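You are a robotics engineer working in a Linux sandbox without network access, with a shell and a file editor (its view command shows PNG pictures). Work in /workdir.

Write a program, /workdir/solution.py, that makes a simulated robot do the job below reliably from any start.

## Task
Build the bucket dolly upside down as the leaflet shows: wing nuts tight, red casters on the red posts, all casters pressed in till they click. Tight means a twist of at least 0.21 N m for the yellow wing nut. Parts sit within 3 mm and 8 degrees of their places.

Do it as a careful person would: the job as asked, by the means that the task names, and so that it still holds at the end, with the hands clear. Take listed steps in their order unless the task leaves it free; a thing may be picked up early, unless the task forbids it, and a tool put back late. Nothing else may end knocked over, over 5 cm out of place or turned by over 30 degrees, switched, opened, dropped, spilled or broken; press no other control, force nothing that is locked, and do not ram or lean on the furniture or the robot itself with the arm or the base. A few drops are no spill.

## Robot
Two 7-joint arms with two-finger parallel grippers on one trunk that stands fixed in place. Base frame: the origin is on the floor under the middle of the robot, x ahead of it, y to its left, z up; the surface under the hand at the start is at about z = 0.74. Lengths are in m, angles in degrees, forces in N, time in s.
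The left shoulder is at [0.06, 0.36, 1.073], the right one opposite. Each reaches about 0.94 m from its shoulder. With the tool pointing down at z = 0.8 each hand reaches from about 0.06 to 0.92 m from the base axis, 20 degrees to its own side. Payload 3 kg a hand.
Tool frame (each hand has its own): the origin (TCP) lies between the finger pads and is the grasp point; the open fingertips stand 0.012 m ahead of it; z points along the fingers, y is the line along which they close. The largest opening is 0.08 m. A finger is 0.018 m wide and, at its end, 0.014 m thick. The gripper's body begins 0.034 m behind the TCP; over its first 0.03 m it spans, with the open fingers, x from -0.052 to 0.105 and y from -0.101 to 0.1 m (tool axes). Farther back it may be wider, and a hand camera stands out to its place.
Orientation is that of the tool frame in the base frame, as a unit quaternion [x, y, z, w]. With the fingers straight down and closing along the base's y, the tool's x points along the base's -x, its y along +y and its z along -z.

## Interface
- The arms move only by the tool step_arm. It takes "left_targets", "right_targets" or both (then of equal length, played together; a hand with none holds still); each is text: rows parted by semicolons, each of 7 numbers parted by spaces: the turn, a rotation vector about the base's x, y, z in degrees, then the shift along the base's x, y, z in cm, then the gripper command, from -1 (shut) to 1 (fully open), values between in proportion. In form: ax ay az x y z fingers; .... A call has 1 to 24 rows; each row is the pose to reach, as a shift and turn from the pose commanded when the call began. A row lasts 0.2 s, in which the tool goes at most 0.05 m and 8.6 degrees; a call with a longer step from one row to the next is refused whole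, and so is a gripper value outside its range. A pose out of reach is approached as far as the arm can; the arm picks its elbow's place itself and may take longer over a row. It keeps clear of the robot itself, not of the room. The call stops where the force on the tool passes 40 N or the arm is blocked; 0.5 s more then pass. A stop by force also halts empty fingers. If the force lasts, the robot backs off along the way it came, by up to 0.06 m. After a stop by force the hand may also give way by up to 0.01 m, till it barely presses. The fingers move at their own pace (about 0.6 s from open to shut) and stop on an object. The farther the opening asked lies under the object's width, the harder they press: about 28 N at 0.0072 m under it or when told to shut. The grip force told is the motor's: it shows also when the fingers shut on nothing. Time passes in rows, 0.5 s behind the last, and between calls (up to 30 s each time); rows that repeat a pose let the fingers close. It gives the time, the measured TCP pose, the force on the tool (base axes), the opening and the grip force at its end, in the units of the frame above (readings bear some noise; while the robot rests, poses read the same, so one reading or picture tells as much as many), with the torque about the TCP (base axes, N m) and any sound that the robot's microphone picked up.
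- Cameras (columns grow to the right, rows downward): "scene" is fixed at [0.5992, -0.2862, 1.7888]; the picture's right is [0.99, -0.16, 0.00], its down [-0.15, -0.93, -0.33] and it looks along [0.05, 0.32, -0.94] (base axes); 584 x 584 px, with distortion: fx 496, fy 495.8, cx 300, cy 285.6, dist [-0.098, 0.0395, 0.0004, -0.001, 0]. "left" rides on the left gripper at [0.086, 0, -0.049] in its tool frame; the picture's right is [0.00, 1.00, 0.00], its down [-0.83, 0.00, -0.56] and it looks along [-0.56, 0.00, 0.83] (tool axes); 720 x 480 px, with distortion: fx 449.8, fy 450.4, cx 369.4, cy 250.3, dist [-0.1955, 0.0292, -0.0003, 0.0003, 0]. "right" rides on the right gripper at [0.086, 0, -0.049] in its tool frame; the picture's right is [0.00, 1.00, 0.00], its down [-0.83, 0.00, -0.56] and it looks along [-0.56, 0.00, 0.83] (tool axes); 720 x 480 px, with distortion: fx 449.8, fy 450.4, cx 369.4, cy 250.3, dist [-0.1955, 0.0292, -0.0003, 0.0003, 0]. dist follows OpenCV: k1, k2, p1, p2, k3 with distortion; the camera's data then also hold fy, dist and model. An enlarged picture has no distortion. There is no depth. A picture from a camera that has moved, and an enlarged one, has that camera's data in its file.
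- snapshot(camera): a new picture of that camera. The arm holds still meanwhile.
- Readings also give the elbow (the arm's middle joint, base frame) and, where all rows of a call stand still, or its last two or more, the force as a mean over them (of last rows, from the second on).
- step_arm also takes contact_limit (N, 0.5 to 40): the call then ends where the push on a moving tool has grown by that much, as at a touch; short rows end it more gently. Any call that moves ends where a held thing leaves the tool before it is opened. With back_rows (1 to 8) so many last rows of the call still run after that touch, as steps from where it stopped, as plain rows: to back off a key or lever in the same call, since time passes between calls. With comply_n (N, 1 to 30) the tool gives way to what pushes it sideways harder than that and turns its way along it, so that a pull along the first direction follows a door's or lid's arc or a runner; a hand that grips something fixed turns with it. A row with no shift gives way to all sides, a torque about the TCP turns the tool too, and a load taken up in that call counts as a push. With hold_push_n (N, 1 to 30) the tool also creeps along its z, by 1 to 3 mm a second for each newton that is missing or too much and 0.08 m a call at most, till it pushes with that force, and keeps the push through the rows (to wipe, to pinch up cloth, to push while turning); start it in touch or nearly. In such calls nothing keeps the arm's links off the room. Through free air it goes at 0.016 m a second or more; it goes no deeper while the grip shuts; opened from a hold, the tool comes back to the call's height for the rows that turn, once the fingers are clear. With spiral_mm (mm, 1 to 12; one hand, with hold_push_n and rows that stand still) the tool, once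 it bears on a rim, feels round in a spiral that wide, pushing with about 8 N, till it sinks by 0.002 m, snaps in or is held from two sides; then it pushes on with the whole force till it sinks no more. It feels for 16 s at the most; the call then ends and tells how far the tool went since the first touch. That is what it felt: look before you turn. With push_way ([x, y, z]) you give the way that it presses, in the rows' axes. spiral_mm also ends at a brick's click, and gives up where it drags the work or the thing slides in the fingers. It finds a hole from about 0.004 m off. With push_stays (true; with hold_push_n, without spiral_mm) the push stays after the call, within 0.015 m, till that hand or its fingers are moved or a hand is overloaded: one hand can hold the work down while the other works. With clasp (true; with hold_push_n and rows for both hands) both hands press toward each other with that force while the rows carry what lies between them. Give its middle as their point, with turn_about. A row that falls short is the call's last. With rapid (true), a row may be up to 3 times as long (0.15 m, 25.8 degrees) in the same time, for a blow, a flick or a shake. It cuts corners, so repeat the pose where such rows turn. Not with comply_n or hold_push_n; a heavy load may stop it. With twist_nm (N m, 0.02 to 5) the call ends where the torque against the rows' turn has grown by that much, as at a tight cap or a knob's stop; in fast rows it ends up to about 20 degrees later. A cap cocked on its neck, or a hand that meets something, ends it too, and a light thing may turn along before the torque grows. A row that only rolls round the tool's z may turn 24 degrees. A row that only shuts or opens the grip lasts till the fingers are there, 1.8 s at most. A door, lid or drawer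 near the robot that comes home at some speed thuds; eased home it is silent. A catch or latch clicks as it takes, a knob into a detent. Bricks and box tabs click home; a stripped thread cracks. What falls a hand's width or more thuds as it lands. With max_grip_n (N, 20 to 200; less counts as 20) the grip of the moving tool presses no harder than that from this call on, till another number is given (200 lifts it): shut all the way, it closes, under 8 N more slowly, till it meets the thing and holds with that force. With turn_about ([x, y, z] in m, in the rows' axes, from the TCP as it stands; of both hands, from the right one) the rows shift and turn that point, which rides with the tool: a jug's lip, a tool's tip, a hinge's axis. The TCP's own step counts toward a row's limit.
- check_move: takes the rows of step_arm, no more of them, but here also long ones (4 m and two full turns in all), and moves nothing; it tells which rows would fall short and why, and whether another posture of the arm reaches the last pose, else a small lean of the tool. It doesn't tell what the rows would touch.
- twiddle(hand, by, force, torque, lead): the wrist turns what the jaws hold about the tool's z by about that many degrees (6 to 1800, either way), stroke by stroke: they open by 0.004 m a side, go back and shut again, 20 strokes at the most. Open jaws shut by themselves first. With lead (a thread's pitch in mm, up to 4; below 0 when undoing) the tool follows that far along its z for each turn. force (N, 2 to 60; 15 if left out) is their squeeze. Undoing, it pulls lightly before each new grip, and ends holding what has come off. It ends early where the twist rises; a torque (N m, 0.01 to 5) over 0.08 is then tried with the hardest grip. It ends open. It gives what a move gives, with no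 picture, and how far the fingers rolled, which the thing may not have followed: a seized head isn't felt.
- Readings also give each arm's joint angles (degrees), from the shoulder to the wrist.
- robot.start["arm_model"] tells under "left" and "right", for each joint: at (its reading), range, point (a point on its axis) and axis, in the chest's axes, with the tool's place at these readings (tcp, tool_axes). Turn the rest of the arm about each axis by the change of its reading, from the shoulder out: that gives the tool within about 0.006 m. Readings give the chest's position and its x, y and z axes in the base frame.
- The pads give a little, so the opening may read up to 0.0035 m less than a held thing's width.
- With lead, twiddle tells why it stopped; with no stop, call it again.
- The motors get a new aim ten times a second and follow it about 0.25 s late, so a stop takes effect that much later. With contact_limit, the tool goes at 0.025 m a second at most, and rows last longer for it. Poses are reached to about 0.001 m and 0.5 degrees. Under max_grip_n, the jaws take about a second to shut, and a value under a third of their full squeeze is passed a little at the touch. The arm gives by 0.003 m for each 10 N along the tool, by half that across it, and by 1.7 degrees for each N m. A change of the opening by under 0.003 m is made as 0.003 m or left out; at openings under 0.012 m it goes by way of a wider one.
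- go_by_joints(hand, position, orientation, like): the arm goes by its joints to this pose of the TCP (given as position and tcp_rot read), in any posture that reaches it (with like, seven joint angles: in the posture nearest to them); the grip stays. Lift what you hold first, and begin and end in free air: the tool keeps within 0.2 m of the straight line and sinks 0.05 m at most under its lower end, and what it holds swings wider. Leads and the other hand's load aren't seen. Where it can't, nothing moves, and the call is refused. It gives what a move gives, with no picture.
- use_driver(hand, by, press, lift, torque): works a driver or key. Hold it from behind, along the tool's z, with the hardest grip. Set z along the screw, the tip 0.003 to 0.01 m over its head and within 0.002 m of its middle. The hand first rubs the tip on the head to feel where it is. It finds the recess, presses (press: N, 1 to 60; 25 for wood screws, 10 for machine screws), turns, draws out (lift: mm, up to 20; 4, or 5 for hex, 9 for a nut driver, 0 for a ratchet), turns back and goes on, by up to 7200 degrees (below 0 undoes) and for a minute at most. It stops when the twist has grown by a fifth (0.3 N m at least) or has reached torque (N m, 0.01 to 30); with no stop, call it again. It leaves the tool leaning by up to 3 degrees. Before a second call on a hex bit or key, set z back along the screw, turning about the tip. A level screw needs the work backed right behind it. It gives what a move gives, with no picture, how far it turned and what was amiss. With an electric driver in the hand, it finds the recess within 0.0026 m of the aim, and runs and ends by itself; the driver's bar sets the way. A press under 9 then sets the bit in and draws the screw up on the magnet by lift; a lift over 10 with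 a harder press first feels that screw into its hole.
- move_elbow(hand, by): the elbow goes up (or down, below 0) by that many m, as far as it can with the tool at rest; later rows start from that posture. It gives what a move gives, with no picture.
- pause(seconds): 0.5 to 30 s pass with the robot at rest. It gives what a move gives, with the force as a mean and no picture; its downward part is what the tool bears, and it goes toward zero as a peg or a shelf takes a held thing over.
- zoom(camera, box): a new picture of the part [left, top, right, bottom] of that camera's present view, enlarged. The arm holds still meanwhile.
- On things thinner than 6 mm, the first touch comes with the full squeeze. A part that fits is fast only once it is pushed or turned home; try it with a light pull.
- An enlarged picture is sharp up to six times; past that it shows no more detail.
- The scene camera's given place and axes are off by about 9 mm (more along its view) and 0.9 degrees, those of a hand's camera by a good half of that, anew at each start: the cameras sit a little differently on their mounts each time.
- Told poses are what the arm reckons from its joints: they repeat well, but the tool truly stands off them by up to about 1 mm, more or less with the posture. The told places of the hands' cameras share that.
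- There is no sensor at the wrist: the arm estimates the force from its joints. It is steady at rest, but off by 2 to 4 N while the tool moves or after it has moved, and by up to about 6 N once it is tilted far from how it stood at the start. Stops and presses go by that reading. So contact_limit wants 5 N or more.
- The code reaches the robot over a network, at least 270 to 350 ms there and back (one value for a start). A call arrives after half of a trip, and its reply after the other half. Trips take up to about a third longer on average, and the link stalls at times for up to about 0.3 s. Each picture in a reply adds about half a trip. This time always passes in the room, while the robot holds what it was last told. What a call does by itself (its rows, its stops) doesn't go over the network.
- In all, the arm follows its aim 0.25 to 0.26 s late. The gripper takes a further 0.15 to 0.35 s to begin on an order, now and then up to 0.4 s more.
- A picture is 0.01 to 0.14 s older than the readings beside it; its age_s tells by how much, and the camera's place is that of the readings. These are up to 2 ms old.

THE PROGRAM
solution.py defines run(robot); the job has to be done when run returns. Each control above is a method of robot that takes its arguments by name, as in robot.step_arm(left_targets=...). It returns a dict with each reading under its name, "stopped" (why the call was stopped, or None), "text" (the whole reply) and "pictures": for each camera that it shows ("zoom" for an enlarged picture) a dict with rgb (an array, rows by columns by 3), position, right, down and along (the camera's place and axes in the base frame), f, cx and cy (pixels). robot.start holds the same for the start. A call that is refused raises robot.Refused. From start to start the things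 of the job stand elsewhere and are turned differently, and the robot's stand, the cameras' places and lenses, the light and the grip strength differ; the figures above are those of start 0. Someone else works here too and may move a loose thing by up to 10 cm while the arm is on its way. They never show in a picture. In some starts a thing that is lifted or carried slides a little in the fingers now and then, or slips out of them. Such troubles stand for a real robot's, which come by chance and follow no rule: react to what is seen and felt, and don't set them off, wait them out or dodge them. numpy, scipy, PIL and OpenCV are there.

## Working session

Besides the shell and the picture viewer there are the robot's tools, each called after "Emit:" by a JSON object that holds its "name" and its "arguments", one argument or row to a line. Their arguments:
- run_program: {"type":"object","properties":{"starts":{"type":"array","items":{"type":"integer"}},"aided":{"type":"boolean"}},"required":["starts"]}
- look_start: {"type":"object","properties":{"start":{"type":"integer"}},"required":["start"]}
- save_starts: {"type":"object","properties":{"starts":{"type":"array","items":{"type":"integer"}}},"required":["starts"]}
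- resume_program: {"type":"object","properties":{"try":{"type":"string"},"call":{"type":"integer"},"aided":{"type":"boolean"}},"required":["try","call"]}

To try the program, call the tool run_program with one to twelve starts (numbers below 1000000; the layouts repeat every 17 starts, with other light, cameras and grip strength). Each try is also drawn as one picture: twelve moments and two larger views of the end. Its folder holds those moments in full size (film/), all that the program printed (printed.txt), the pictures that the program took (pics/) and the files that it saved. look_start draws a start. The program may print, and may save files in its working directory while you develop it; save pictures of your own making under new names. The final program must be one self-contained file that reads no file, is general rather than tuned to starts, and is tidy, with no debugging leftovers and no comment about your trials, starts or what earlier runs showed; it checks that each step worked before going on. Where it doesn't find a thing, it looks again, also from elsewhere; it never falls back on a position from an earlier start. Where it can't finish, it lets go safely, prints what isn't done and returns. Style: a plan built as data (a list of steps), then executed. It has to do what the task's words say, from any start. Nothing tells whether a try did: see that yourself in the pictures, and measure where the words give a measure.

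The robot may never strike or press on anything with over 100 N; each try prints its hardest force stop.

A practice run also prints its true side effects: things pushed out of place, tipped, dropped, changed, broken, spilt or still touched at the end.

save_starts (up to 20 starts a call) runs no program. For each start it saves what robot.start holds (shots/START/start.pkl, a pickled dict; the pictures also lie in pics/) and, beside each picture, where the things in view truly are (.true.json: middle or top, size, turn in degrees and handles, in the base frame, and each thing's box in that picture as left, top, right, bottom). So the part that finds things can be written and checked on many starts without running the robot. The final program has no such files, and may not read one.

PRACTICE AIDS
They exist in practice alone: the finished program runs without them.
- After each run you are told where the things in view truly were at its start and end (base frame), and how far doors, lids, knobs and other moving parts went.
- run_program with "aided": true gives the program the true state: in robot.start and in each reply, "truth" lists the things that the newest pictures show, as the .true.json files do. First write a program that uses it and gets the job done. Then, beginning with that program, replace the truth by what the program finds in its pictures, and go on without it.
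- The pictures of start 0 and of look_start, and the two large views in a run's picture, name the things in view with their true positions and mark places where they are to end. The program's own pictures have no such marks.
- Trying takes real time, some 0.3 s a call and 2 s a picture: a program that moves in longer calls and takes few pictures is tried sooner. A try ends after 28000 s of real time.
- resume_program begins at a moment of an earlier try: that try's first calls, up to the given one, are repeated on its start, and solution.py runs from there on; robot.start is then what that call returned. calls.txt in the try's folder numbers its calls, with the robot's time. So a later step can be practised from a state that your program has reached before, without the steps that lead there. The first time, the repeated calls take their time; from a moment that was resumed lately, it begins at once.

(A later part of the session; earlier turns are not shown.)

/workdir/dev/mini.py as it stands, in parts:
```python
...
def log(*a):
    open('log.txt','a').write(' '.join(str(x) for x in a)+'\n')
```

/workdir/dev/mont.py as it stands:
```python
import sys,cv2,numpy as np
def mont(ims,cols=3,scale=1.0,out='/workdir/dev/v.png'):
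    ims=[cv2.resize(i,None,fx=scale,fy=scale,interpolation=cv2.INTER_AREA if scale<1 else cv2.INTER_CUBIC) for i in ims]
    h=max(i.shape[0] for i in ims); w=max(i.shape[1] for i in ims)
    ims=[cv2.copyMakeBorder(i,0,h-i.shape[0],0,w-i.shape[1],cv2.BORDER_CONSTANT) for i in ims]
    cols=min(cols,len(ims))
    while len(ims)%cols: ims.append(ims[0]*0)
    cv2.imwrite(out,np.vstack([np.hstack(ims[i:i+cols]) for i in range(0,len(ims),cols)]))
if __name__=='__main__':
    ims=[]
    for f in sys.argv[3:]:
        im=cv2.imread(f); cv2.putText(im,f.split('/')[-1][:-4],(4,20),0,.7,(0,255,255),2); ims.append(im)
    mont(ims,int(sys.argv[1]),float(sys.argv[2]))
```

```bash
cd /workdir; grep -v "stop=None \[\]\|^pic" runs/004_start0/log.txt | cut -c1-300; cd runs/004_start0; python3 ../../dev/mont.py 3 0.8 rc{0,1,2}.png rs{0,1,3}.png ln{0,1,2}.png; mv ../../dev/v.png ../../dev/v2.png;  python3 ../../dev/mont.py 3 0.8 lr{1,2}.png ls{0,1}.png lf{1,2}.png
```

```text
move t=26.8 real=3.9 p=[0.8119, -0.3521, 0.8875] F=[-0.2, 0.4, 1.3] T=[-0.13, -0.03, 0.01] w=0.0799 g=0.0 q=[1.2, 75.0, 1.3, 22.1, -4.2, 97.3, -26.4] stop=None ['right hand out of reach, approached as far as the arm can: row 9 (row 9: the arm is stretched; short by 0.002 m and 5.0 degrees)']
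move t=75.2 real=4.0 p=[0.812, 0.28, 0.8852] F=[0.3, 0.4, -1.2] T=[-0.19, -0.08, 0.17] w=0.0799 g=0.1 q=[4.7, 71.6, 5.9, 28.8, -6.7, 93.1, -17.0] stop=None ['left hand out of reach, approached as far as the arm can: row 7 (row 7: the arm is stretched; short by 0.006 m and 9.0 degrees)']
move t=84.2 real=3.8 p=[0.7714, 0.3806, 0.8521] F=[-0.1, 0.1, -0.2] T=[0.08, -0.05, 0.13] w=0.0799 g=0.1 q=[0.6, 73.2, -6.7, 30.3, 5.4, 101.5, 1.6] stop=None ['left hand out of reach, approached as far as the arm can: row 9 (row 9: the arm is stretched; short by 0.008 m and 7.0 degrees)'][ WARN:0@0.061] global loadsave.cpp:275 findDecoder imread_('lf2.png'): can't open/read file: check file path/integrity
Traceback (most recent call last):
  File "/workdir/runs/004_start0/../../dev/mont.py", line 13, in <module>
    mont(ims,int(sys.argv[1]),float(sys.argv[2]))
    ~~~~^^^^^^^^^^^^^^^^^^^^^^^^^^^^^^^^^^^^^^^^^
  File "/workdir/runs/004_start0/../../dev/mont.py", line 3, in mont
    ims=[cv2.resize(i,None,fx=scale,fy=scale,interpolation=cv2.INTER_AREA if scale<1 else cv2.INTER_CUBIC) for i in ims]
         ~~~~~~~~~~^^^^^^^^^^^^^^^^^^^^^^^^^^^^^^^^^^^^^^^^^^^^^^^^^^^^^^^^^^^^^^^^^^^^^^^^^^^^^^^^^^^^^^^
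cv2.error: OpenCV(4.12.0) /io/opencv/modules/imgproc/src/resize.cpp:4208: error: (-215:Assertion failed) !ssize.empty() in function 'resize'
```

View /workdir/dev/v2.png

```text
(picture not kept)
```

View /workdir/dev/v.png

```text
The path /workdir/dev/v.png does not exist. Please provide a valid path.
```

```bash
cd /workdir; cd runs/004_start0; python3 ../../dev/mont.py 3 0.8 lr{1,2}.png ls{0,1}.png lf{0,1}.png; ls; python3 -c "import torch" 2>&1; python3 -c "import numba" 2>&1; python3 -c "import sklearn" 2>&1; python3 -c "import matplotlib; print('mpl')" 2>&1
```

```text
calls.txt
film
film.png
lb0.pkl
lb0.png
lb1.pkl
lb1.png
lb2.pkl
lb2.png
lb3.pkl
lb3.png
lf0.pkl
lf0.png
lf1.pkl
lf1.png
ln0.pkl
ln0.png
ln1.pkl
ln1.png
ln2.pkl
ln2.png
log.txt
lr0.pkl
lr0.png
lr1.pkl
lr1.png
lr2.pkl
lr2.png
ls0.pkl
ls0.png
ls1.pkl
ls1.png
pics
printed.txt
rb0.pkl
rb0.png
rb1.pkl
rb1.png
rb2.pkl
rb2.png
rb3.pkl
rb3.png
rb4.pkl
rb4.png
rc0.pkl
rc0.png
rc1.pkl
rc1.png
rc2.pkl
rc2.png
rc3.pkl
rc3.png
rs0.pkl
rs0.png
rs1.pkl
rs1.png
rs2.pkl
rs2.png
rs3.pkl
rs3.png
solution.py
Traceback (most recent call last):
  File "<string>", line 1, in <module>
    import torch
ModuleNotFoundError: No module named 'torch'
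Traceback (most recent call last):
  File "<string>", line 1, in <module>
    import numba
ModuleNotFoundError: No module named 'numba'
Traceback (most recent call last):
  File "<string>", line 1, in <module>
    import sklearn
ModuleNotFoundError: No module named 'sklearn'
Traceback (most recent call last):
  File "<string>", line 1, in <module>
    import matplotlib; print('mpl')
    ^^^^^^^^^^^^^^^^^
ModuleNotFoundError: No module named 'matplotlib'
```

View /workdir/dev/v.png

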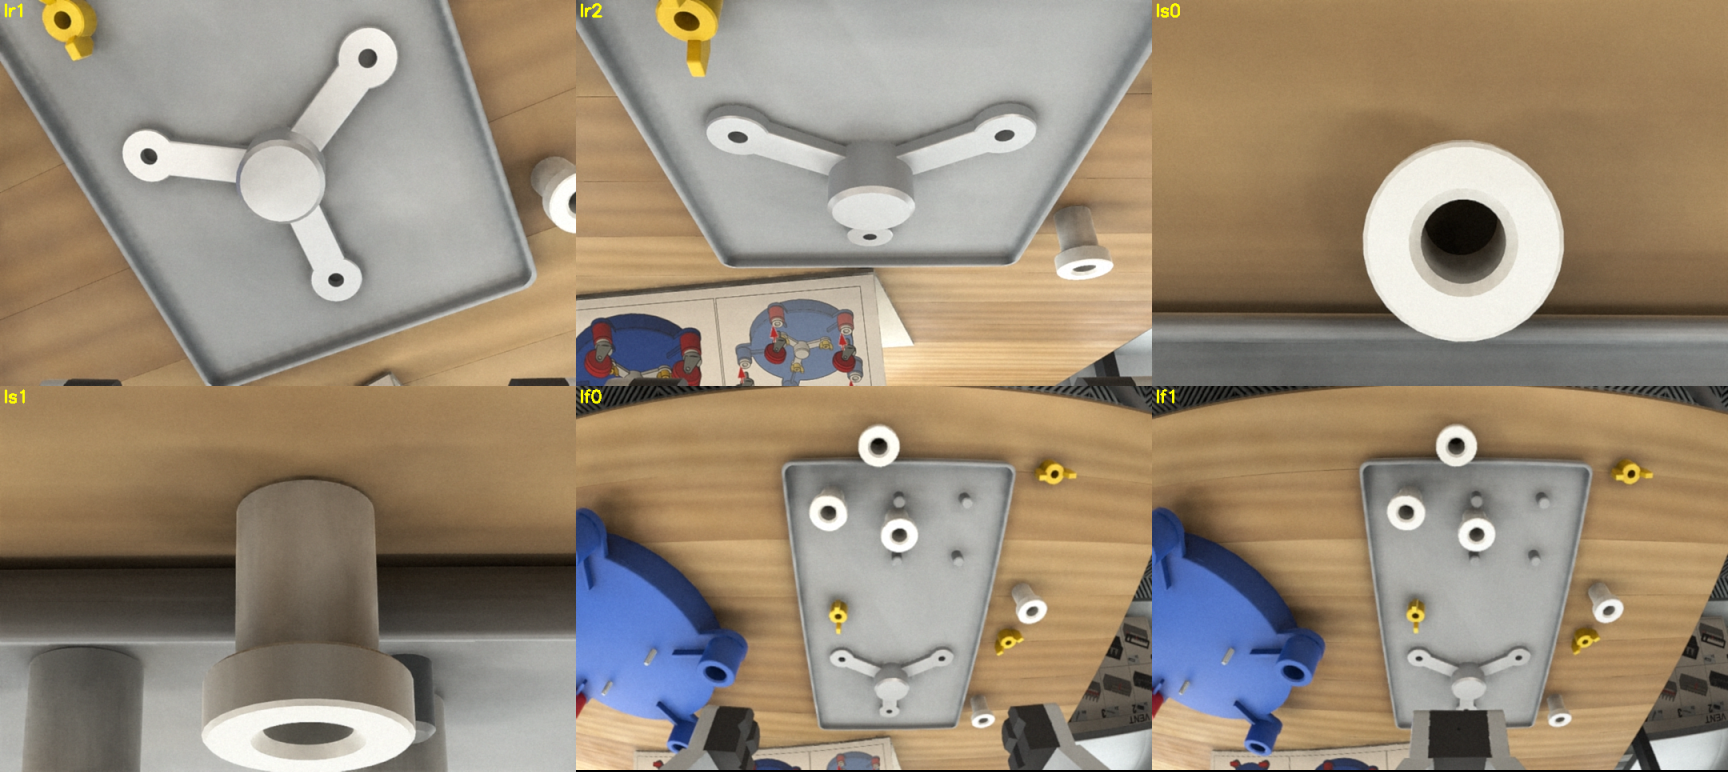

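```bash
cd /workdir; mkdir -p src; cat > src/a_geom.py <<'E'
"""Builds the bucket dolly: brace, wing nuts, caster sockets and casters on the upturned base."""
import itertools
from collections import namedtuple

import cv2
import numpy as np
from scipy import ndimage
from scipy.spatial.transform import Rotation

MM = 1e-3
X, Y, Z = np.eye(3)


# ---------------------------------------------------------------- poses (4 x 4 matrices)

def pose(rotation=None, position=(0, 0, 0)):
    out = np.eye(4)
    if rotation is not None:
        out[:3, :3] = rotation
    out[:3, 3] = position
    return out


def turn(axis, degrees):
    return Rotation.from_rotvec(np.asarray(axis, float) * degrees, degrees=True).as_matrix()


def spin(axis, degrees):
    return pose(turn(axis, degrees))


def shift(x=0.0, y=0.0, z=0.0):
    return pose(None, (x, y, z))


def inverse(p):
    return pose(p[:3, :3].T, -p[:3, :3].T @ p[:3, 3])


def apply(p, points):
    return np.asarray(points) @ p[:3, :3].T + p[:3, 3]


def small_motion(six):
    """The pose for a rotation vector (radians) followed by a shift."""
    return pose(Rotation.from_rotvec(six[:3]).as_matrix(), six[3:])


def six_of(p):
    return np.r_[Rotation.from_matrix(p[:3, :3]).as_rotvec(), p[:3, 3]]


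def unit(v):
    v = np.asarray(v, float)
    return v / np.maximum(np.linalg.norm(v, axis=-1, keepdims=True), 1e-12)


def length(v):
    return float(np.linalg.norm(v))


def angle_between(a, b):
    return float(np.degrees(np.arccos(np.clip(unit(a) @ unit(b), -1, 1))))


def turn_between(a, b):
    """Degrees from one pose's orientation to another's."""
    return float(np.degrees(np.arccos(np.clip((np.sum(a[:3, :3] * b[:3, :3]) - 1) / 2, -1, 1))))


def aligning(a, b):
    """The smallest rotation that takes direction a to direction b."""
    axis = np.cross(a, b)
    if length(axis) < 1e-9:
        axis = np.cross(a, X if abs(a[0]) < 0.9 else Y)
    return turn(unit(axis), angle_between(a, b))


def heading(v):
    return float(np.degrees(np.arctan2(v[1], v[0])))


def toward(degrees):
    return turn(Z, degrees)[:, 0]


def wrapped(degrees, period=360.0):
    return (degrees + period / 2) % period - period / 2


def blend(a, b, share):
    rotation = Rotation.from_matrix(b[:3, :3] @ a[:3, :3].T).as_rotvec() * share
    return pose(Rotation.from_rotvec(rotation).as_matrix() @ a[:3, :3], a[:3, 3] + share * (b[:3, 3] - a[:3, 3]))

E
cat > src/b_shape.py <<'E'

# ---------------------------------------------------------------- shapes made of convex solids

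COLOURS = ("grey", "white", "red", "blue", "yellow", "teal")


class Solid:
    """A convex solid, given as a stack of polygons in mm. A bore only lends its rims as edges."""

    def __init__(self, rings, colour, at=None, bore=False):
        rings = np.asarray(rings, float) * MM
        self.rings = rings if at is None else apply(at, rings)
        self.colour, self.bore = COLOURS.index(colour), bore
        v = self.rings
        onward = np.roll(v, -1, axis=1) - v
        self.sides = unit(np.cross(onward[:-1] + onward[1:], v[1:] - v[:-1]))
        self.axis = unit(np.cross(onward[0, 0], onward[0, 1]))
        self.normals = np.vstack([self.sides.reshape(-1, 3), -self.axis, self.axis])
        self.offsets = np.sum(self.normals * np.vstack([v[:-1].reshape(-1, 3), v[0, 0], v[-1, 0]]), axis=1)

    def edges(self):
        """Both ends of each edge and the normals of the two faces that meet there."""
        v, cap = self.rings, np.tile(self.axis, (1, self.rings.shape[1], 1))
        if self.bore:
            return [a.reshape(-1, 3) for a in (v[-1], np.roll(v[-1], -1, axis=0), cap, cap)]
        faces = np.vstack([-cap, self.sides, cap])
        around = v, np.roll(v, -1, axis=1), faces[:-1], faces[1:]
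        upward = v[:-1], v[1:], self.sides, np.roll(self.sides, 1, axis=1)
        return [np.vstack([a.reshape(-1, 3), b.reshape(-1, 3)]) for a, b in zip(around, upward)]


def lathe(profile, colour, at=None, sides=28, bore=False):
    """A turned solid from (radius, height) pairs, bottom first."""
    a = np.arange(sides) * 2 * np.pi / sides
    swell = 2 / (1 + np.cos(np.pi / sides))
    return Solid([np.c_[swell * r * np.cos(a), swell * r * np.sin(a), np.full(sides, h)] for r, h in profile],
                 colour, at, bore)


def bore(radius, height, colour, at=None):
    return lathe([(radius, height - 1), (radius, height)], colour, at, bore=True)


def prism(polygon, low, high, colour, at=None):
    """A counterclockwise polygon drawn out along z."""
    return Solid([[(x, y, h) for x, y in polygon] for h in (low, high)], colour, at)


def block(xs, ys, zs, colour, at=None):
    return prism([(xs[0], ys[0]), (xs[1], ys[0]), (xs[1], ys[1]), (xs[0], ys[1])], *zs, colour, at)


class Shape:
    """A union of convex solids, with points strewn along its edges."""

    def __init__(self, solids, spacing):
        self.solids = [s for s in solids if not s.bore]
        self.normals = np.vstack([s.normals for s in self.solids])
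        self.offsets = np.concatenate([s.offsets for s in self.solids])
        self.firsts = np.cumsum([0] + [len(s.offsets) for s in self.solids[:-1]])
        self.corners = np.vstack([s.rings.reshape(-1, 3) for s in self.solids])
        self.middle = (self.corners.min(axis=0) + self.corners.max(axis=0)) / 2
        self.radius = np.linalg.norm(self.corners - self.middle, axis=1).max()
        per_solid = [s.edges() for s in solids]
        a, b, left, right = (np.vstack(column) for column in zip(*per_solid))
        owner = np.concatenate([np.full(len(e[0]), i) for i, e in enumerate(per_solid)])
        counts = np.maximum(1, np.round(np.linalg.norm(b - a, axis=1) / (spacing * MM))).astype(int)
        edge = np.repeat(np.arange(len(a)), counts)
        share = np.concatenate([(np.arange(n) + 0.5) / n for n in counts])
        points = a[edge] + share[:, None] * (b - a)[edge]
        rim = np.array([s.bore for s in solids])[owner[edge]]
        sharp = np.sum(left[edge] * right[edge], axis=1) < 0.85
        across, out = 0.3 * MM * unit(left - right)[edge], 0.3 * MM * unit(left + right)[edge]
        flush = sharp & ((self.depth(points + across) > 0) | (self.depth(points - across) > 0))
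        keep = rim | ~((flush & (self.depth(points + out) < 0)) | (self.depth(points) > 0.1 * MM))
        self.edge, self.share = edge[keep], share[keep]
        self.points, self.rim, self.sharp = points[keep], rim[keep], sharp[keep]
        self.along, self.left, self.right = unit(b - a)[self.edge], left[self.edge], right[self.edge]
        self.colour = np.array([s.colour for s in solids])[owner[self.edge]]

    def depth(self, points):
        """How far each point lies inside the shape (below zero: outside)."""
        return np.minimum.reduceat(self.offsets - points @ self.normals.T, self.firsts, axis=1).max(axis=1)

    def hides(self, points, eye, swell=-0.15 * MM):
        """Whether the shape lies between each point and the eye."""
        room = self.offsets + swell - points @ self.normals.T
        rate = (eye - points) @ self.normals.T
        t = room / np.where(np.abs(rate) < 1e-12, 1e-12, rate)
        enter = np.maximum.reduceat(np.where(rate <= -1e-12, t, 0.0), self.firsts, axis=1)
        leave = np.minimum.reduceat(np.where(rate > -1e-12, t, 1.0), self.firsts, axis=1)
        return (np.minimum(leave, 1.0) > np.maximum(enter, 0.0)).any(axis=1)

    def seen_edges(self, eye):
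        """The edge points in sight, and for outline points the direction that leads off the shape."""
        look = eye - self.points
        left, right = np.sum(self.left * look, axis=1) > 0, np.sum(self.right * look, axis=1) > 0
        index = np.flatnonzero((left != right) | (left & (self.sharp | self.rim)))
        lift = np.where(self.rim[index], 1.5 * MM, 0.0)[:, None] * self.left[index]
        index = index[~self.hides(self.points[index] + lift, eye)]
        return index, (left != right)[index, None] * unit(self.left[index] + self.right[index])

E
cat > src/d_view.py <<'E'

# ---------------------------------------------------------------- pictures

def soft(value, width):
    return np.clip(0.5 + value / (2 * width), 0, 1)


class View:
    """One picture with its camera. The mount is the camera's true place within its told one."""

    def __init__(self, picture, camera):
        self.camera = camera
        axes = Rotation.from_matrix(np.array([picture[k] for k in ("right", "down", "along")]).T).as_matrix()
        self.told = pose(axes, picture["position"])
        self.f = np.array([picture["f"], picture.get("fy", picture["f"])])
        self.centre = np.array([picture["cx"], picture["cy"]]) - 0.5
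        self.dist = np.array(picture.get("dist", np.zeros(5)), float)
        self.rgb = np.asarray(picture["rgb"])
        self.size = np.array(self.rgb.shape[1::-1])
        self.smooth = cv2.GaussianBlur(self.rgb.astype(np.float32), (0, 0), 0.8)
        self.blockers = []
        self._colours = None

    @property
    def place(self):
        return self.told @ self.camera.mount

    @property
    def eye(self):
        return self.place[:3, 3]

    def pixels_of_local(self, q):
        xy = q[..., :2] / np.maximum(q[..., 2:], 1e-3)
        x, y = xy[..., 0], xy[..., 1]
        r2 = np.minimum(x * x + y * y, 2.0)
        k1, k2, p1, p2, k3 = self.dist
        gain = 1 + r2 * (k1 + r2 * (k2 + r2 * k3))
        bent = np.stack([x * gain + 2 * p1 * x * y + p2 * (r2 + 2 * x * x),
                         y * gain + p1 * (r2 + 2 * y * y) + 2 * p2 * x * y], axis=-1)
        return bent * self.f + self.centre

    def pixels(self, points):
        return self.pixels_of_local(apply(inverse(self.place), points))

    def rays(self, pixels):
        matrix = np.array([[self.f[0], 0, self.centre[0]], [0, self.f[1], self.centre[1]], [0, 0, 1]])
        xy = cv2.undistortPointsIter(np.asarray(pixels, float).reshape(-1, 1, 2), matrix, self.dist, None, None,
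                                     (cv2.TERM_CRITERIA_COUNT, 30, 0)).reshape(-1, 2)
        return unit(np.c_[xy, np.ones(len(xy))]) @ self.place[:3, :3].T

    def on_level(self, pixels, height):
        rays = self.rays(pixels)
        return self.eye + rays * ((height - self.eye[2]) / np.minimum(rays[:, 2], -1e-3))[:, None]

    def inside(self, pixels, border=2):
        return np.all((pixels >= border) & (pixels <= self.size - 1 - border), axis=-1)

    def pixel_size(self, point):
        return length(point - self.eye) / self.f[0]

    @property
    def colours(self):
        """For each pixel, how much it looks like each of COLOURS (0 to 1)."""
        if self._colours is None:
            r, g, b = np.log(self.smooth * self.camera.balance.astype(np.float32) + 10).transpose(2, 0, 1)
            warm, cool = r - g, b - g
            neutral = soft(0.15 - np.abs(warm), 0.05) * soft(cool + 0.2, 0.06) * soft(0.2 - cool, 0.05)
            maps = dict(grey=neutral, white=neutral,
                        red=soft(warm - 0.52, 0.1) * soft(cool + 0.4, 0.1),
                        blue=soft(cool - 0.27, 0.08) * soft(-warm - 0.02, 0.1),
                        yellow=soft(-cool - 0.72, 0.12) * soft(0.42 - warm, 0.08),
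                        teal=soft(-warm - 0.3, 0.1) * soft(0.18 - cool, 0.06))
            self._colours = np.dstack([maps[name] for name in COLOURS])
        return self._colours


def sample(image, pixels):
    """Bilinear values of an image at a (rows, columns, 2) array of pixels."""
    pixels = np.asarray(pixels, np.float32)
    return cv2.remap(image, pixels[..., 0], pixels[..., 1], cv2.INTER_LINEAR, borderMode=cv2.BORDER_REPLICATE)


def nearest(image, pixels):
    u = np.clip(np.rint(pixels[..., 0]), 0, image.shape[1] - 1).astype(int)
    v = np.clip(np.rint(pixels[..., 1]), 0, image.shape[0] - 1).astype(int)
    return image[v, u]

E
cat > src/e_fit.py <<'E'

# ---------------------------------------------------------------- fitting shapes to the edges in pictures

Edges = namedtuple("Edges", "view index normal found weight")


def find_edges(view, shape, at, reach):
    """Looks across each visible edge of the shape, within reach (m), for its match in the picture."""
    index, outward = shape.seen_edges(apply(inverse(at), view.eye))
    points = apply(at, shape.points[index])
    pixels = view.pixels(points)
    keep = view.inside(pixels, 3)
    for blocker, place in view.blockers:
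        if keep.any():
            keep[keep] = ~blocker.hides(apply(inverse(place), points[keep]), apply(inverse(place), view.eye), 1.5 * MM)
    if keep.sum() < 8:
        return None
    index, outward, points, pixels = index[keep], outward[keep], points[keep], pixels[keep]
    step = view.pixels(points + 0.2 * MM * shape.along[index] @ at[:3, :3].T) - pixels
    along = unit(step)
    normal = np.c_[along[:, 1], -along[:, 0]]
    off = np.sum((view.pixels(points + 0.2 * MM * outward @ at[:3, :3].T) - pixels) * normal, axis=1)
    normal[off < 0] *= -1
    size = view.pixel_size(points.mean(axis=0))
    span = float(np.clip(reach / size, 1.6, 40))
    offsets = np.arange(-int(span) - 3, int(span) + 4)
    line = pixels[:, None] + offsets[None, :, None] * normal[:, None]
    profile = sum(sample(view.smooth, line + k * along[:, None]) for k in (-1.5, 0, 1.5)) / 3
    change = np.linalg.norm(profile[:, 2:] - profile[:, :-2], axis=2)
    strength = change / (0.5 * profile[:, 1:-1].mean(axis=2) + 60)
    peak = (change[:, 1:-1] >= change[:, :-2]) & (change[:, 1:-1] > change[:, 2:])
    middle = offsets[2:-2]
    own = nearest(view.colours, line[:, :-4])[np.arange(len(index)), :, shape.colour[index]]
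    fitting = np.where(outward.any(axis=1)[:, None], 0.35 + 0.65 * own, 1.0)
    merit = peak * np.sqrt(strength[:, 1:-1]) * fitting * np.exp(-0.5 * (middle / (0.7 * span)) ** 2)
    row, best = np.arange(len(index)), merit.argmax(axis=1)
    before, top, after = (change[row, best + k] for k in range(3))
    fine = np.clip(0.5 * (before - after) / np.minimum(before - 2 * top + after, -1e-6), -0.5, 0.5)
    weight = peak[row, best] * np.clip((strength[row, best + 1] - 0.03) / 0.12, 0, 1) * fitting[row, best]
    foreshortening = np.clip(np.linalg.norm(step, axis=1) * size / (0.2 * MM), 0, 1)
    return Edges(view, index, normal, pixels + (middle[best] + fine)[:, None] * normal,
                 np.c_[weight * foreshortening, foreshortening])


def edge_misses(edges, points, at):
    """Pixels from each model edge to its match, and their slopes for moves of the thing and of the camera."""
    view = edges.view
    to_camera = inverse(view.place) @ at
    local = apply(to_camera, points)
    pixels = view.pixels_of_local(local)
    slope = np.stack([np.sum((view.pixels_of_local(local + 1e-5 * axis) - pixels) * edges.normal, axis=1)
                      for axis in np.eye(3)], axis=1) / 1e-5
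    own = slope @ to_camera[:3, :3]
    return (np.sum((edges.found - pixels) * edges.normal, axis=1),
            np.c_[np.cross(points, own), own], -np.c_[np.cross(local, slope), slope])

E
cat > dev/common.py <<'E'
import pickle,glob,os,sys,time
for _f in sorted(glob.glob('/workdir/src/[a-h]_*.py')): exec(compile(open(_f).read(),_f,'exec'))
from mont import mont
class Cam0:
    def __init__(s): s.mount=np.eye(4); s.balance=np.ones(3)
def loadview(path,cam):
    p=pickle.load(open(path+'.pkl','rb')); p['rgb']=cv2.imread(path+'.png')[:,:,::-1].copy()
    v=View(p,cam); v.meta=p; v.name=path.split('/')[-1]; return v
def overlay(v,items,scale=2,crop=True,found=None):
    im=cv2.resize(v.rgb[:,:,::-1],None,fx=scale,fy=scale,interpolation=cv2.INTER_CUBIC); allp=[]
    for sh,at in items:
        i,o=sh.seen_edges(apply(inverse(at),v.eye)); P=apply(at,sh.points[i])
        px=(v.pixels(P)+.5)*scale-.5; ok=v.inside(px/scale)
        allp.append(px[ok])
        for p in px[ok]: cv2.circle(im,(int(p[0]*16),int(p[1]*16)),12,(0,255,0),-1,cv2.LINE_AA,4)
    if crop and sum(len(a) for a in allp):
        a=np.vstack(allp); lo=np.maximum(a.min(0)-25,0).astype(int); hi=(a.max(0)+25).astype(int); im=im[lo[1]:hi[1],lo[0]:hi[0]]
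    return np.ascontiguousarray(im)
def fitsize(im,w=580,h=440):
    s=min(w/im.shape[1],h/im.shape[0]); return cv2.resize(im,None,fx=s,fy=s,interpolation=cv2.INTER_AREA if s<1 else cv2.INTER_CUBIC)
E
cat > dev/dims.py <<'E'
from common import *
def base_s(d):
    S=[lathe([(d['R'],0),(d['R'],d['H'])],'blue',sides=72)]
    for k in range(5):
        a=spin(Z,90+72*k); at=a@shift(d['Rp']*MM); c='red' if k in(2,3) else 'blue'
        S+=[lathe([(d['rp'],d['H']),(d['rp'],d['Hp'])],c,at), bore(d['rb'],d['Hp']-1.0,c,at), lathe([(d['re'],d['He']),(d['re'],d['H'])],'blue',at),
            block((-d['Rp']+d['R']-8,0),(-d['re'],d['re']),(d['He'],d['H']),'blue',at), block((d['rib0'],d['Rp']-d['rp']+1),(-d['ribw'],d['ribw']),(d['H'],d['ribh']),'blue',a)]
    for k in range(3):
        S.append(lathe([(d['rs'],d['H']),(d['rs'],d['Hs']-.7),(d['rs']-.7,d['Hs'])],'grey',spin(Z,90+120*k)@shift(d['Rs']*MM),sides=16))
    return S
BASE0=dict(R=115,H=36,Rp=133,rp=17,Hp=66,rb=9.5,re=20,He=28,rib0=82,ribw=2,ribh=44,rs=3,Hs=52,Rs=58)
def fitdims(builder,d,free,obs,cams,spacing,reaches,fixcam=False,flat=True,verbose=True):
    # obs: list of [pose, views]
    d=dict(d)
    for reach,usedims in reaches:
        sh=Shape(builder(d),spacing); fr=free if usedims else []
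        dP=[]
        for k in fr:
            e=dict(d); e[k]+=.01; per=[s.edges() for s in builder(e)]
            a,b=[np.vstack([p[i] for p in per]) for i in (0,1)]
            dP.append((a[sh.edge]+sh.share[:,None]*(b-a)[sh.edge]-sh.points)/.01)
        n=6*len(obs)+6*len(cams)+len(fr); H=np.zeros((n,n)); g=np.zeros(n); res=[]
        for oi,(at,views) in enumerate(obs):
            for v in views:
                E=find_edges(v,sh,at,reach*MM)
                if E is None: continue
                r,Jo,Jc=edge_misses(E,sh.points[E.index],at)
                J=np.zeros((len(r),n)); J[:,6*oi:6*oi+6]=Jo
                if not fixcam: ci=6*len(obs)+6*cams.index(v.camera); J[:,ci:ci+6]=Jc
                for j,p in enumerate(dP): J[:,n-len(fr)+j]=np.sum(Jo[:,3:]*p[E.index],axis=1)
                c=max(.7,.4*reach*MM/v.pixel_size(at[:3,3])); w=E.weight[:,0]/(1+(r/c)**2)
                H+=J.T@(J*w[:,None]); g+=J.T@(w*r); res.append(np.median(np.abs(r[w>.05])))
            if flat:
                H[6*oi,6*oi]+=1e12; H[6*oi+1,6*oi+1]+=1e12
        H+=np.diag([1e1]*(n-len(fr))+[3.]*len(fr))
        x=np.linalg.solve(H,g)
        for oi,o in enumerate(obs): o[0]=o[0]@small_motion(x[6*oi:6*oi+6])
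        for ci,c in enumerate(cams): c.mount=c.mount@small_motion(x[6*len(obs)+6*ci:][:6])
        for j,k in enumerate(fr): d[k]+=x[n-len(fr)+j]
    if verbose:
        print('res',np.round(res,2)); print({k:round(float(v),2) for k,v in d.items()})
        for o in obs: print('pose',o[0][:3,3].round(4),round(heading(o[0][:3,0]),2))
        for c in cams: s=six_of(c.mount); print('cam',np.degrees(s[:3]).round(2),(s[3:]*1000).round(2))
    return d
def basepose(t):
    return pose(turn(Z,t['yaw']),[*t['centre'][:2],.74])@shift(0,-.0128,0)
if __name__=='__main__':
    cams=[];obs=[]
    for s in (0,1,3,11):
        c=Cam0(); cams.append(c); vs=[loadview(f'/workdir/runs/003_start{s}/bz{i}',c) for i in range(6)]
        t=[t for t in vs[0].meta['truth'] if 'dolly' in t['name']][0]
        obs.append([basepose(t),vs]); print(obs[-1][0][:3,3].round(4),t['yaw'])
    d=fitdims(base_s,BASE0,list(BASE0)[:4]+list(BASE0)[5:],obs,cams,2.5,[(10,0)]*4+[(6,0)]*3+[(5,1)]*4+[(3,1)]*4+[(1.5,1)]*6)
    sh=Shape(base_s(d),2.5)
    mont([overlay(obs[1][1][i],[(sh,obs[1][0])],1.2,False) for i in (3,4)],2)
E
cd dev; time python3 dims.py
```

```text
[ 0.7377 -0.0188  0.74  ] 3.0
[ 0.6732 -0.0458  0.74  ] -91.0
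[ 0.7107 -0.1362  0.74  ] 177.0
[ 0.6608 -0.0842  0.74  ] -179.0
res [0.33 0.28 0.43 0.34 0.79 0.38 0.47 0.32 0.55 0.46 0.51 0.47 0.44 0.35
 0.6  0.44 0.79 0.47 0.43 0.48 0.33 0.48 0.61 0.36]
{'R': 116.78, 'H': 35.81, 'Rp': 135.46, 'rp': 16.84, 'Hp': 66.0, 'rb': 9.46, 're': 18.9, 'He': 28.63, 'rib0': 82.27, 'ribw': 0.34, 'ribh': 40.8, 'rs': 2.38, 'Hs': 54.74, 'Rs': 58.17}
pose [ 0.7381 -0.0188  0.7397] 3.28
pose [ 0.6724 -0.0459  0.7395] -91.6
pose [ 0.7112 -0.136   0.7396] 177.07
pose [ 0.6608 -0.0833  0.7393] -179.4
cam [ 0.39 -0.05 -0.03] [ 3.02  0.89 -4.66]
cam [ 0.05 -0.3   0.02] [-6.5   5.2   8.66]
cam [-0.32 -0.44  0.02] [ 1.24 -8.94 -0.36]
cam [ 0.05 -0.34  0.06] [ 3.59  0.08 -1.76]
real	0m29.847s
user	0m55.826s
sys	0m1.104s
```

View /workdir/dev/v.png

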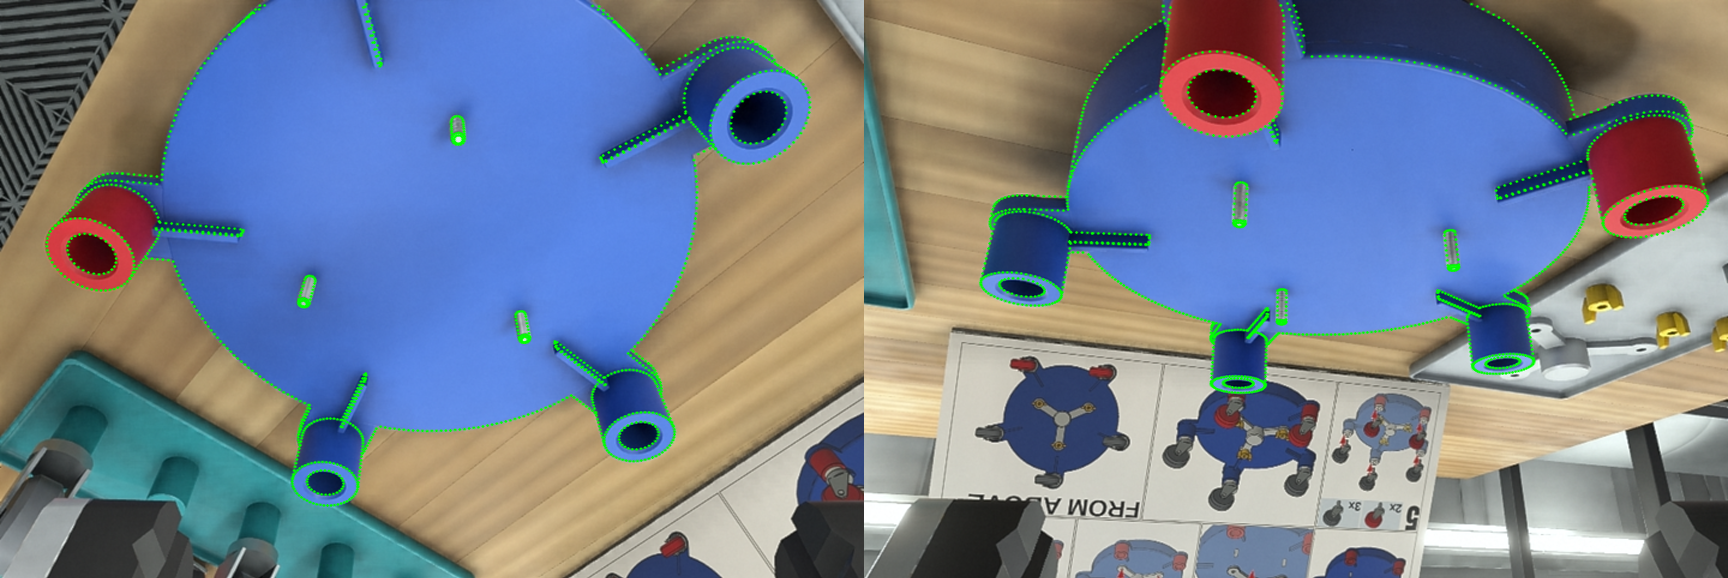

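```bash
cd /workdir/dev; export OMP_NUM_THREADS=1 OPENBLAS_NUM_THREADS=1; cat > dims2.py <<'E'
from dims import *
def base_s(d):
    S=[lathe([(d['R'],0),(d['R'],d['H'])],'blue',sides=72)]
    for k in range(5):
        a=spin(Z,90+72*k); at=a@shift(d['Rp']*MM); c='red' if k in(2,3) else 'blue'
        S+=[lathe([(d['rp'],d['H']),(d['rp'],d['Hp'])],c,at), bore(d['rb'],d['Hb'],c,at), lathe([(d['re'],d['He']),(d['re'],d['H'])],'blue',at),
            block((-d['Rp']+d['R']-8,0),(-d['re'],d['re']),(d['He'],d['H']),'blue',at)]
    for k in range(3):
        S.append(lathe([(d['rs'],d['H']),(d['rs'],d['Hs']-.7),(d['rs']-.7,d['Hs'])],'grey',spin(Z,90+120*k)@shift(d['Rs']*MM),sides=16))
    return S
B1=dict(R=116.5,H=36,Rp=135,rp=16.9,Hp=66,Hb=65,rb=9.5,re=19,He=28.6,rs=2.6,Hs=54.7,Rs=58)
D='/workdir/runs/004_start0/'
if __name__=='__main__':
    cr,cl=Cam0(),Cam0()
    vs=[loadview(D+f'rb{i}',cr) for i in range(5)]+[loadview(D+f'lb{i}',cl) for i in range(4)]
    P=pose(turn(Z,3.28),[.738,-.0188,.74])
    obs=[[P.copy(),vs[:5]+[loadview(f'/workdir/runs/003_start0/bz{i}',cr) for i in range(6)]+[loadview(f'/workdir/runs/003_start0/b{i}',cr) for i in range(6)]],[P.copy(),vs[5:]]]
    d=fitdims(base_s,B1,[],obs,[cr,cl],2.5,[(10,0)]*4+[(6,0)]*3+[(3,0)]*3+[(1.5,0)]*4)
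    d=fitdims(base_s,B1,[k for k in B1 if k!='Hp'],obs,[cr,cl],2.5,[(1.5,1)]*4)
    pickle.dump((cr.mount,cl.mount),open('cam0.pkl','wb'))
    # pixel convention / focal check: per view, solve for shift and scale of the picture
    sh=Shape(base_s(d),2.5)
    for at,views in obs:
      for v in views:
        E=find_edges(v,sh,at,1.5*MM); r,_,_=edge_misses(E,sh.points[E.index],at); w=E.weight[:,0]/(1+(r/.7)**2)
        J=np.c_[E.normal,np.sum((E.found-v.centre)*E.normal,1)/1000]
        print(v.name,np.linalg.solve(J.T@(J*w[:,None]),J.T@(w*r)).round(2),v.f[0],end=' | ')
E
python3 dims2.py
cat > dims3.py <<'E'
from dims2 import *
cr,cl=Cam0(),Cam0(); cr.mount,cl.mount=pickle.load(open('cam0.pkl','rb'))
def nut_s(d):
    w=[(d['r']-2,d['w0']),(d['x1'],d['w0']),(d['x2'],d['z2']),(d['x2'],d['H']),(d['x3'],d['H']),(d['x4'],d['h'])]
    w[0]=(d['x4'],d['w0'])
    return [lathe([(d['r'],0),(d['r'],d['h']-d['c']),(d['r']-d['c'],d['h'])],'yellow'),bore(d['rb'],d['h'],'yellow')]+[prism(w,-d['t'],d['t'],'yellow',spin(Z,a)@spin(X,90)) for a in(0,180)]
N0=dict(r=8,h=12,c=.6,rb=3.3,w0=2.5,x1=11.5,x2=15,z2=9,H=19,x3=9.5,x4=6.5,t=2)
def sock_s(d):
    return [lathe([(d['r']-d['c'],0),(d['r'],d['c']),(d['r'],d['h'])],'white'),lathe([(d['R'],d['h']),(d['R'],d['H']-d['C']),(d['R']-d['C'],d['H'])],'white'),bore(d['rb'],d['hb'],'white'),bore(d['rc'],d['H'],'white')]
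S0=dict(r=9,c=1,h=26,R=13,H=32,C=.5,rb=5.4,hb=30.5,rc=7)
def brace_s(d):
    S=[lathe([(d['R'],0),(d['R'],d['H']-d['c']),(d['R']-d['c'],d['H'])],'grey')]
    for k in range(3):
        a=spin(Z,90+120*k); at=a@shift(d['Rs']*MM)
        S+=[block((8,d['Rs']),(-d['w'],d['w']),(0,d['t']),'grey',a),lathe([(d['re'],0),(d['re'],d['t'])],'grey',at),bore(d['rb'],d['t'],'grey',at)]
    return S
R0=dict(R=16,H=23,c=1.5,Rs=58,w=7,t=3,re=11.5,rb=3.6)
def caster_s(d):
    ax=shift(d['wx']*MM,0,d['wz']*MM)@spin(X,90)
    S=[lathe([(d['rs']-d['cs'],-d['L']),(d['rs'],-d['L']+d['cs']),(d['rs'],0)],'grey',sides=16),lathe([(d['rd'],0),(d['rd'],d['hd'])],'grey'),
       lathe([(d['R']-d['cr'],-d['w']),(d['R'],-d['w']+d['cw']),(d['R'],d['w']-d['cw']),(d['R']-d['cr'],d['w'])],d.get('col','grey'),ax,sides=36),
       lathe([(d['ra'],-d['wa']),(d['ra'],d['wa'])],'grey',ax,sides=12)]
    pl=[(d['p0'],d['pz']),(d['p1'],d['pz']),(d['wx']+d['q'],d['wz']+d['qz']),(d['wx']+d['u'],d['wz']+d['uz']),(d['wx']-d['u'],d['wz']+d['uz']),(d['wx']-d['q2'],d['wz']+d['qz'])]
    S+=[prism(pl,d['f0'],d['f1'],'grey',spin(X,90)),prism(pl,-d['f1'],-d['f0'],'grey',spin(X,90))]
    return S
C0=dict(rs=5,cs=1,L=26,rd=14,hd=8,wx=14,wz=37,R=25,cr=3,w=10,cw=4,ra=3.5,wa=15.5,p0=-12,p1=12,pz=8,q=7,q2=6,qz=2,u=3.5,uz=7,f0=12,f1=14)
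pan=[]
def go(b,d,obs,sp,seq,free=None,flat=True):
    d=fitdims(b,d,free or list(d),obs,[],sp,seq,True,flat); sh=Shape(b(d),sp)
    for at,vs in obs:
        for v in vs: pan.append(fitsize(overlay(v,[(sh,at)],2),430,330))
    return d
seq=[(3,0)]*4+[(2,1)]*4+[(1,1)]*5+[(.5,1)]*5
go(nut_s,N0,[[pose(turn(Z,135),[.743,.384,.74]),[loadview(D+f'ln{i}',cl) for i in range(3)]]],.7,seq)
go(sock_s,S0,[[pose(None,[.556,.254,.74]),[loadview(D+f'ls{i}',cl) for i in range(2)]]],.7,seq,[k for k in S0 if k not in('c','H')])
go(brace_s,R0,[[pose(turn(Z,-90),[.81-.0145,.27,.744]),[loadview(D+f'lr{i}',cl) for i in range(3)]]],1.2,[(6,0)]*4+seq)
go(caster_s,C0,[[pose(turn(Z,-90),[.602,-.2355,.773]),[loadview(D+f'rs{i}',cr) for i in range(4)]]],1.2,[(4,0)]*4+[(3,1)]*4+seq,[k for k in C0 if k not in('rs','cs','L')])
mont(pan,4)
E
python3 dims3.py
```

```text
res [0.3  0.33 0.25 0.33 0.36 0.26 0.23 0.36 0.27 0.74 0.42 0.3  0.22 0.33
 0.28 0.5  0.27 0.33 0.27 0.38 0.31]
{'R': 116.5, 'H': 36.0, 'Rp': 135.0, 'rp': 16.9, 'Hp': 66.0, 'Hb': 65.0, 'rb': 9.5, 're': 19.0, 'He': 28.6, 'rs': 2.6, 'Hs': 54.7, 'Rs': 58.0}
pose [ 0.7382 -0.0186  0.7397] 3.27
pose [ 0.7374 -0.0195  0.7393] 3.03
cam [ 0.4  -0.06 -0.03] [ 3.15  0.86 -3.74]
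cam [-0.25 -0.06  0.42] [-2.17 -5.59 -9.89]
res [0.3  0.31 0.22 0.31 0.35 0.23 0.22 0.35 0.26 0.74 0.4  0.3  0.2  0.32
 0.26 0.45 0.28 0.29 0.25 0.33 0.29]
{'R': 116.9, 'H': 35.77, 'Rp': 135.6, 'rp': 16.85, 'Hp': 66.0, 'Hb': 64.91, 'rb': 9.51, 're': 18.98, 'He': 28.62, 'rs': 2.39, 'Hs': 54.58, 'Rs': 58.24}
pose [ 0.7382 -0.0187  0.7397] 3.25
pose [ 0.7374 -0.0196  0.7394] 3.0
cam [ 0.39 -0.07 -0.01] [ 3.22  0.79 -4.87]
cam [-0.26 -0.08  0.44] [ -2.07  -5.67 -11.07]
rb0 [-0.21  0.1   0.28] 449.8 | rb1 [-0.28 -0.05 -0.67] 449.8 | rb2 [ 0.01 -0.02  0.76] 449.8 | rb3 [0.11 0.16 0.46] 449.8 | rb4 [-0.25  0.15 -0.2 ] 449.8 | bz0 [-0.05  0.11 -0.07] 555.8 | bz1 [-0.02 -0.1  -0.1 ] 555.8 | bz2 [-0.09 -0.22 -0.29] 555.8 | bz3 [0.   0.07 0.57] 555.8 | bz4 [ 0.55 -0.02  0.41] 555.8 | bz5 [ 0.25 -0.06 -0.78] 555.8 | b0 [0.07 0.26 0.1 ] 449.8 | b1 [-0.02 -0.09 -0.08] 449.8 | b2 [-0.18 -0.21 -0.58] 449.8 | b3 [-0.08  0.02  0.9 ] 449.8 | b4 [ 0.32 -0.    0.71] 449.8 | b5 [ 0.13 -0.05 -0.63] 449.8 | lb0 [-0.02 -0.09 -0.21] 449.8 | lb1 [0.01 0.16 0.  ] 449.8 | lb2 [ 0.08 -0.01 -0.15] 449.8 | lb3 [-0.07 -0.05  0.26] 449.8 | res [0.84 0.63 2.54]
{'r': 8.09, 'h': 12.34, 'c': 0.03, 'rb': 3.37, 'w0': 1.65, 'x1': 10.95, 'x2': 15.06, 'z2': 8.66, 'H': 18.3, 'x3': 9.08, 'x4': 6.49, 't': 1.96}
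pose [0.7431 0.3837 0.7399] 134.72
res [0.99 0.94]
{'r': 9.05, 'c': 1.0, 'h': 25.06, 'R': 13.13, 'H': 32.0, 'C': -0.01, 'rb': 5.52, 'hb': 31.08, 'rc': 5.53}
pose [0.556  0.2537 0.7393] 3.0
res [0.37 0.2  0.32]
{'R': 16.05, 'H': 17.73, 'c': -0.01, 'Rs': 58.28, 'w': 7.72, 't': 0.34, 're': 11.68, 'rb': 3.62}
pose [0.7952 0.2694 0.7493] -90.42
res [0.31 0.66 0.35 0.37]
{'rs': 5.0, 'cs': 1.0, 'L': 26.0, 'rd': 16.08, 'hd': 8.23, 'wx': 13.07, 'wz': 36.39, 'R': 25.11, 'cr': 4.04, 'w': 10.07, 'cw': 4.04, 'ra': 3.65, 'wa': 14.8, 'p0': -12.88, 'p1': 15.04, 'pz': 8.34, 'q': 8.08, 'q2': 7.86, 'qz': 0.93, 'u': 4.12, 'uz': 6.68, 'f0': 11.64, 'f1': 14.05}
pose [ 0.6026 -0.2375  0.7752] -90.44
```

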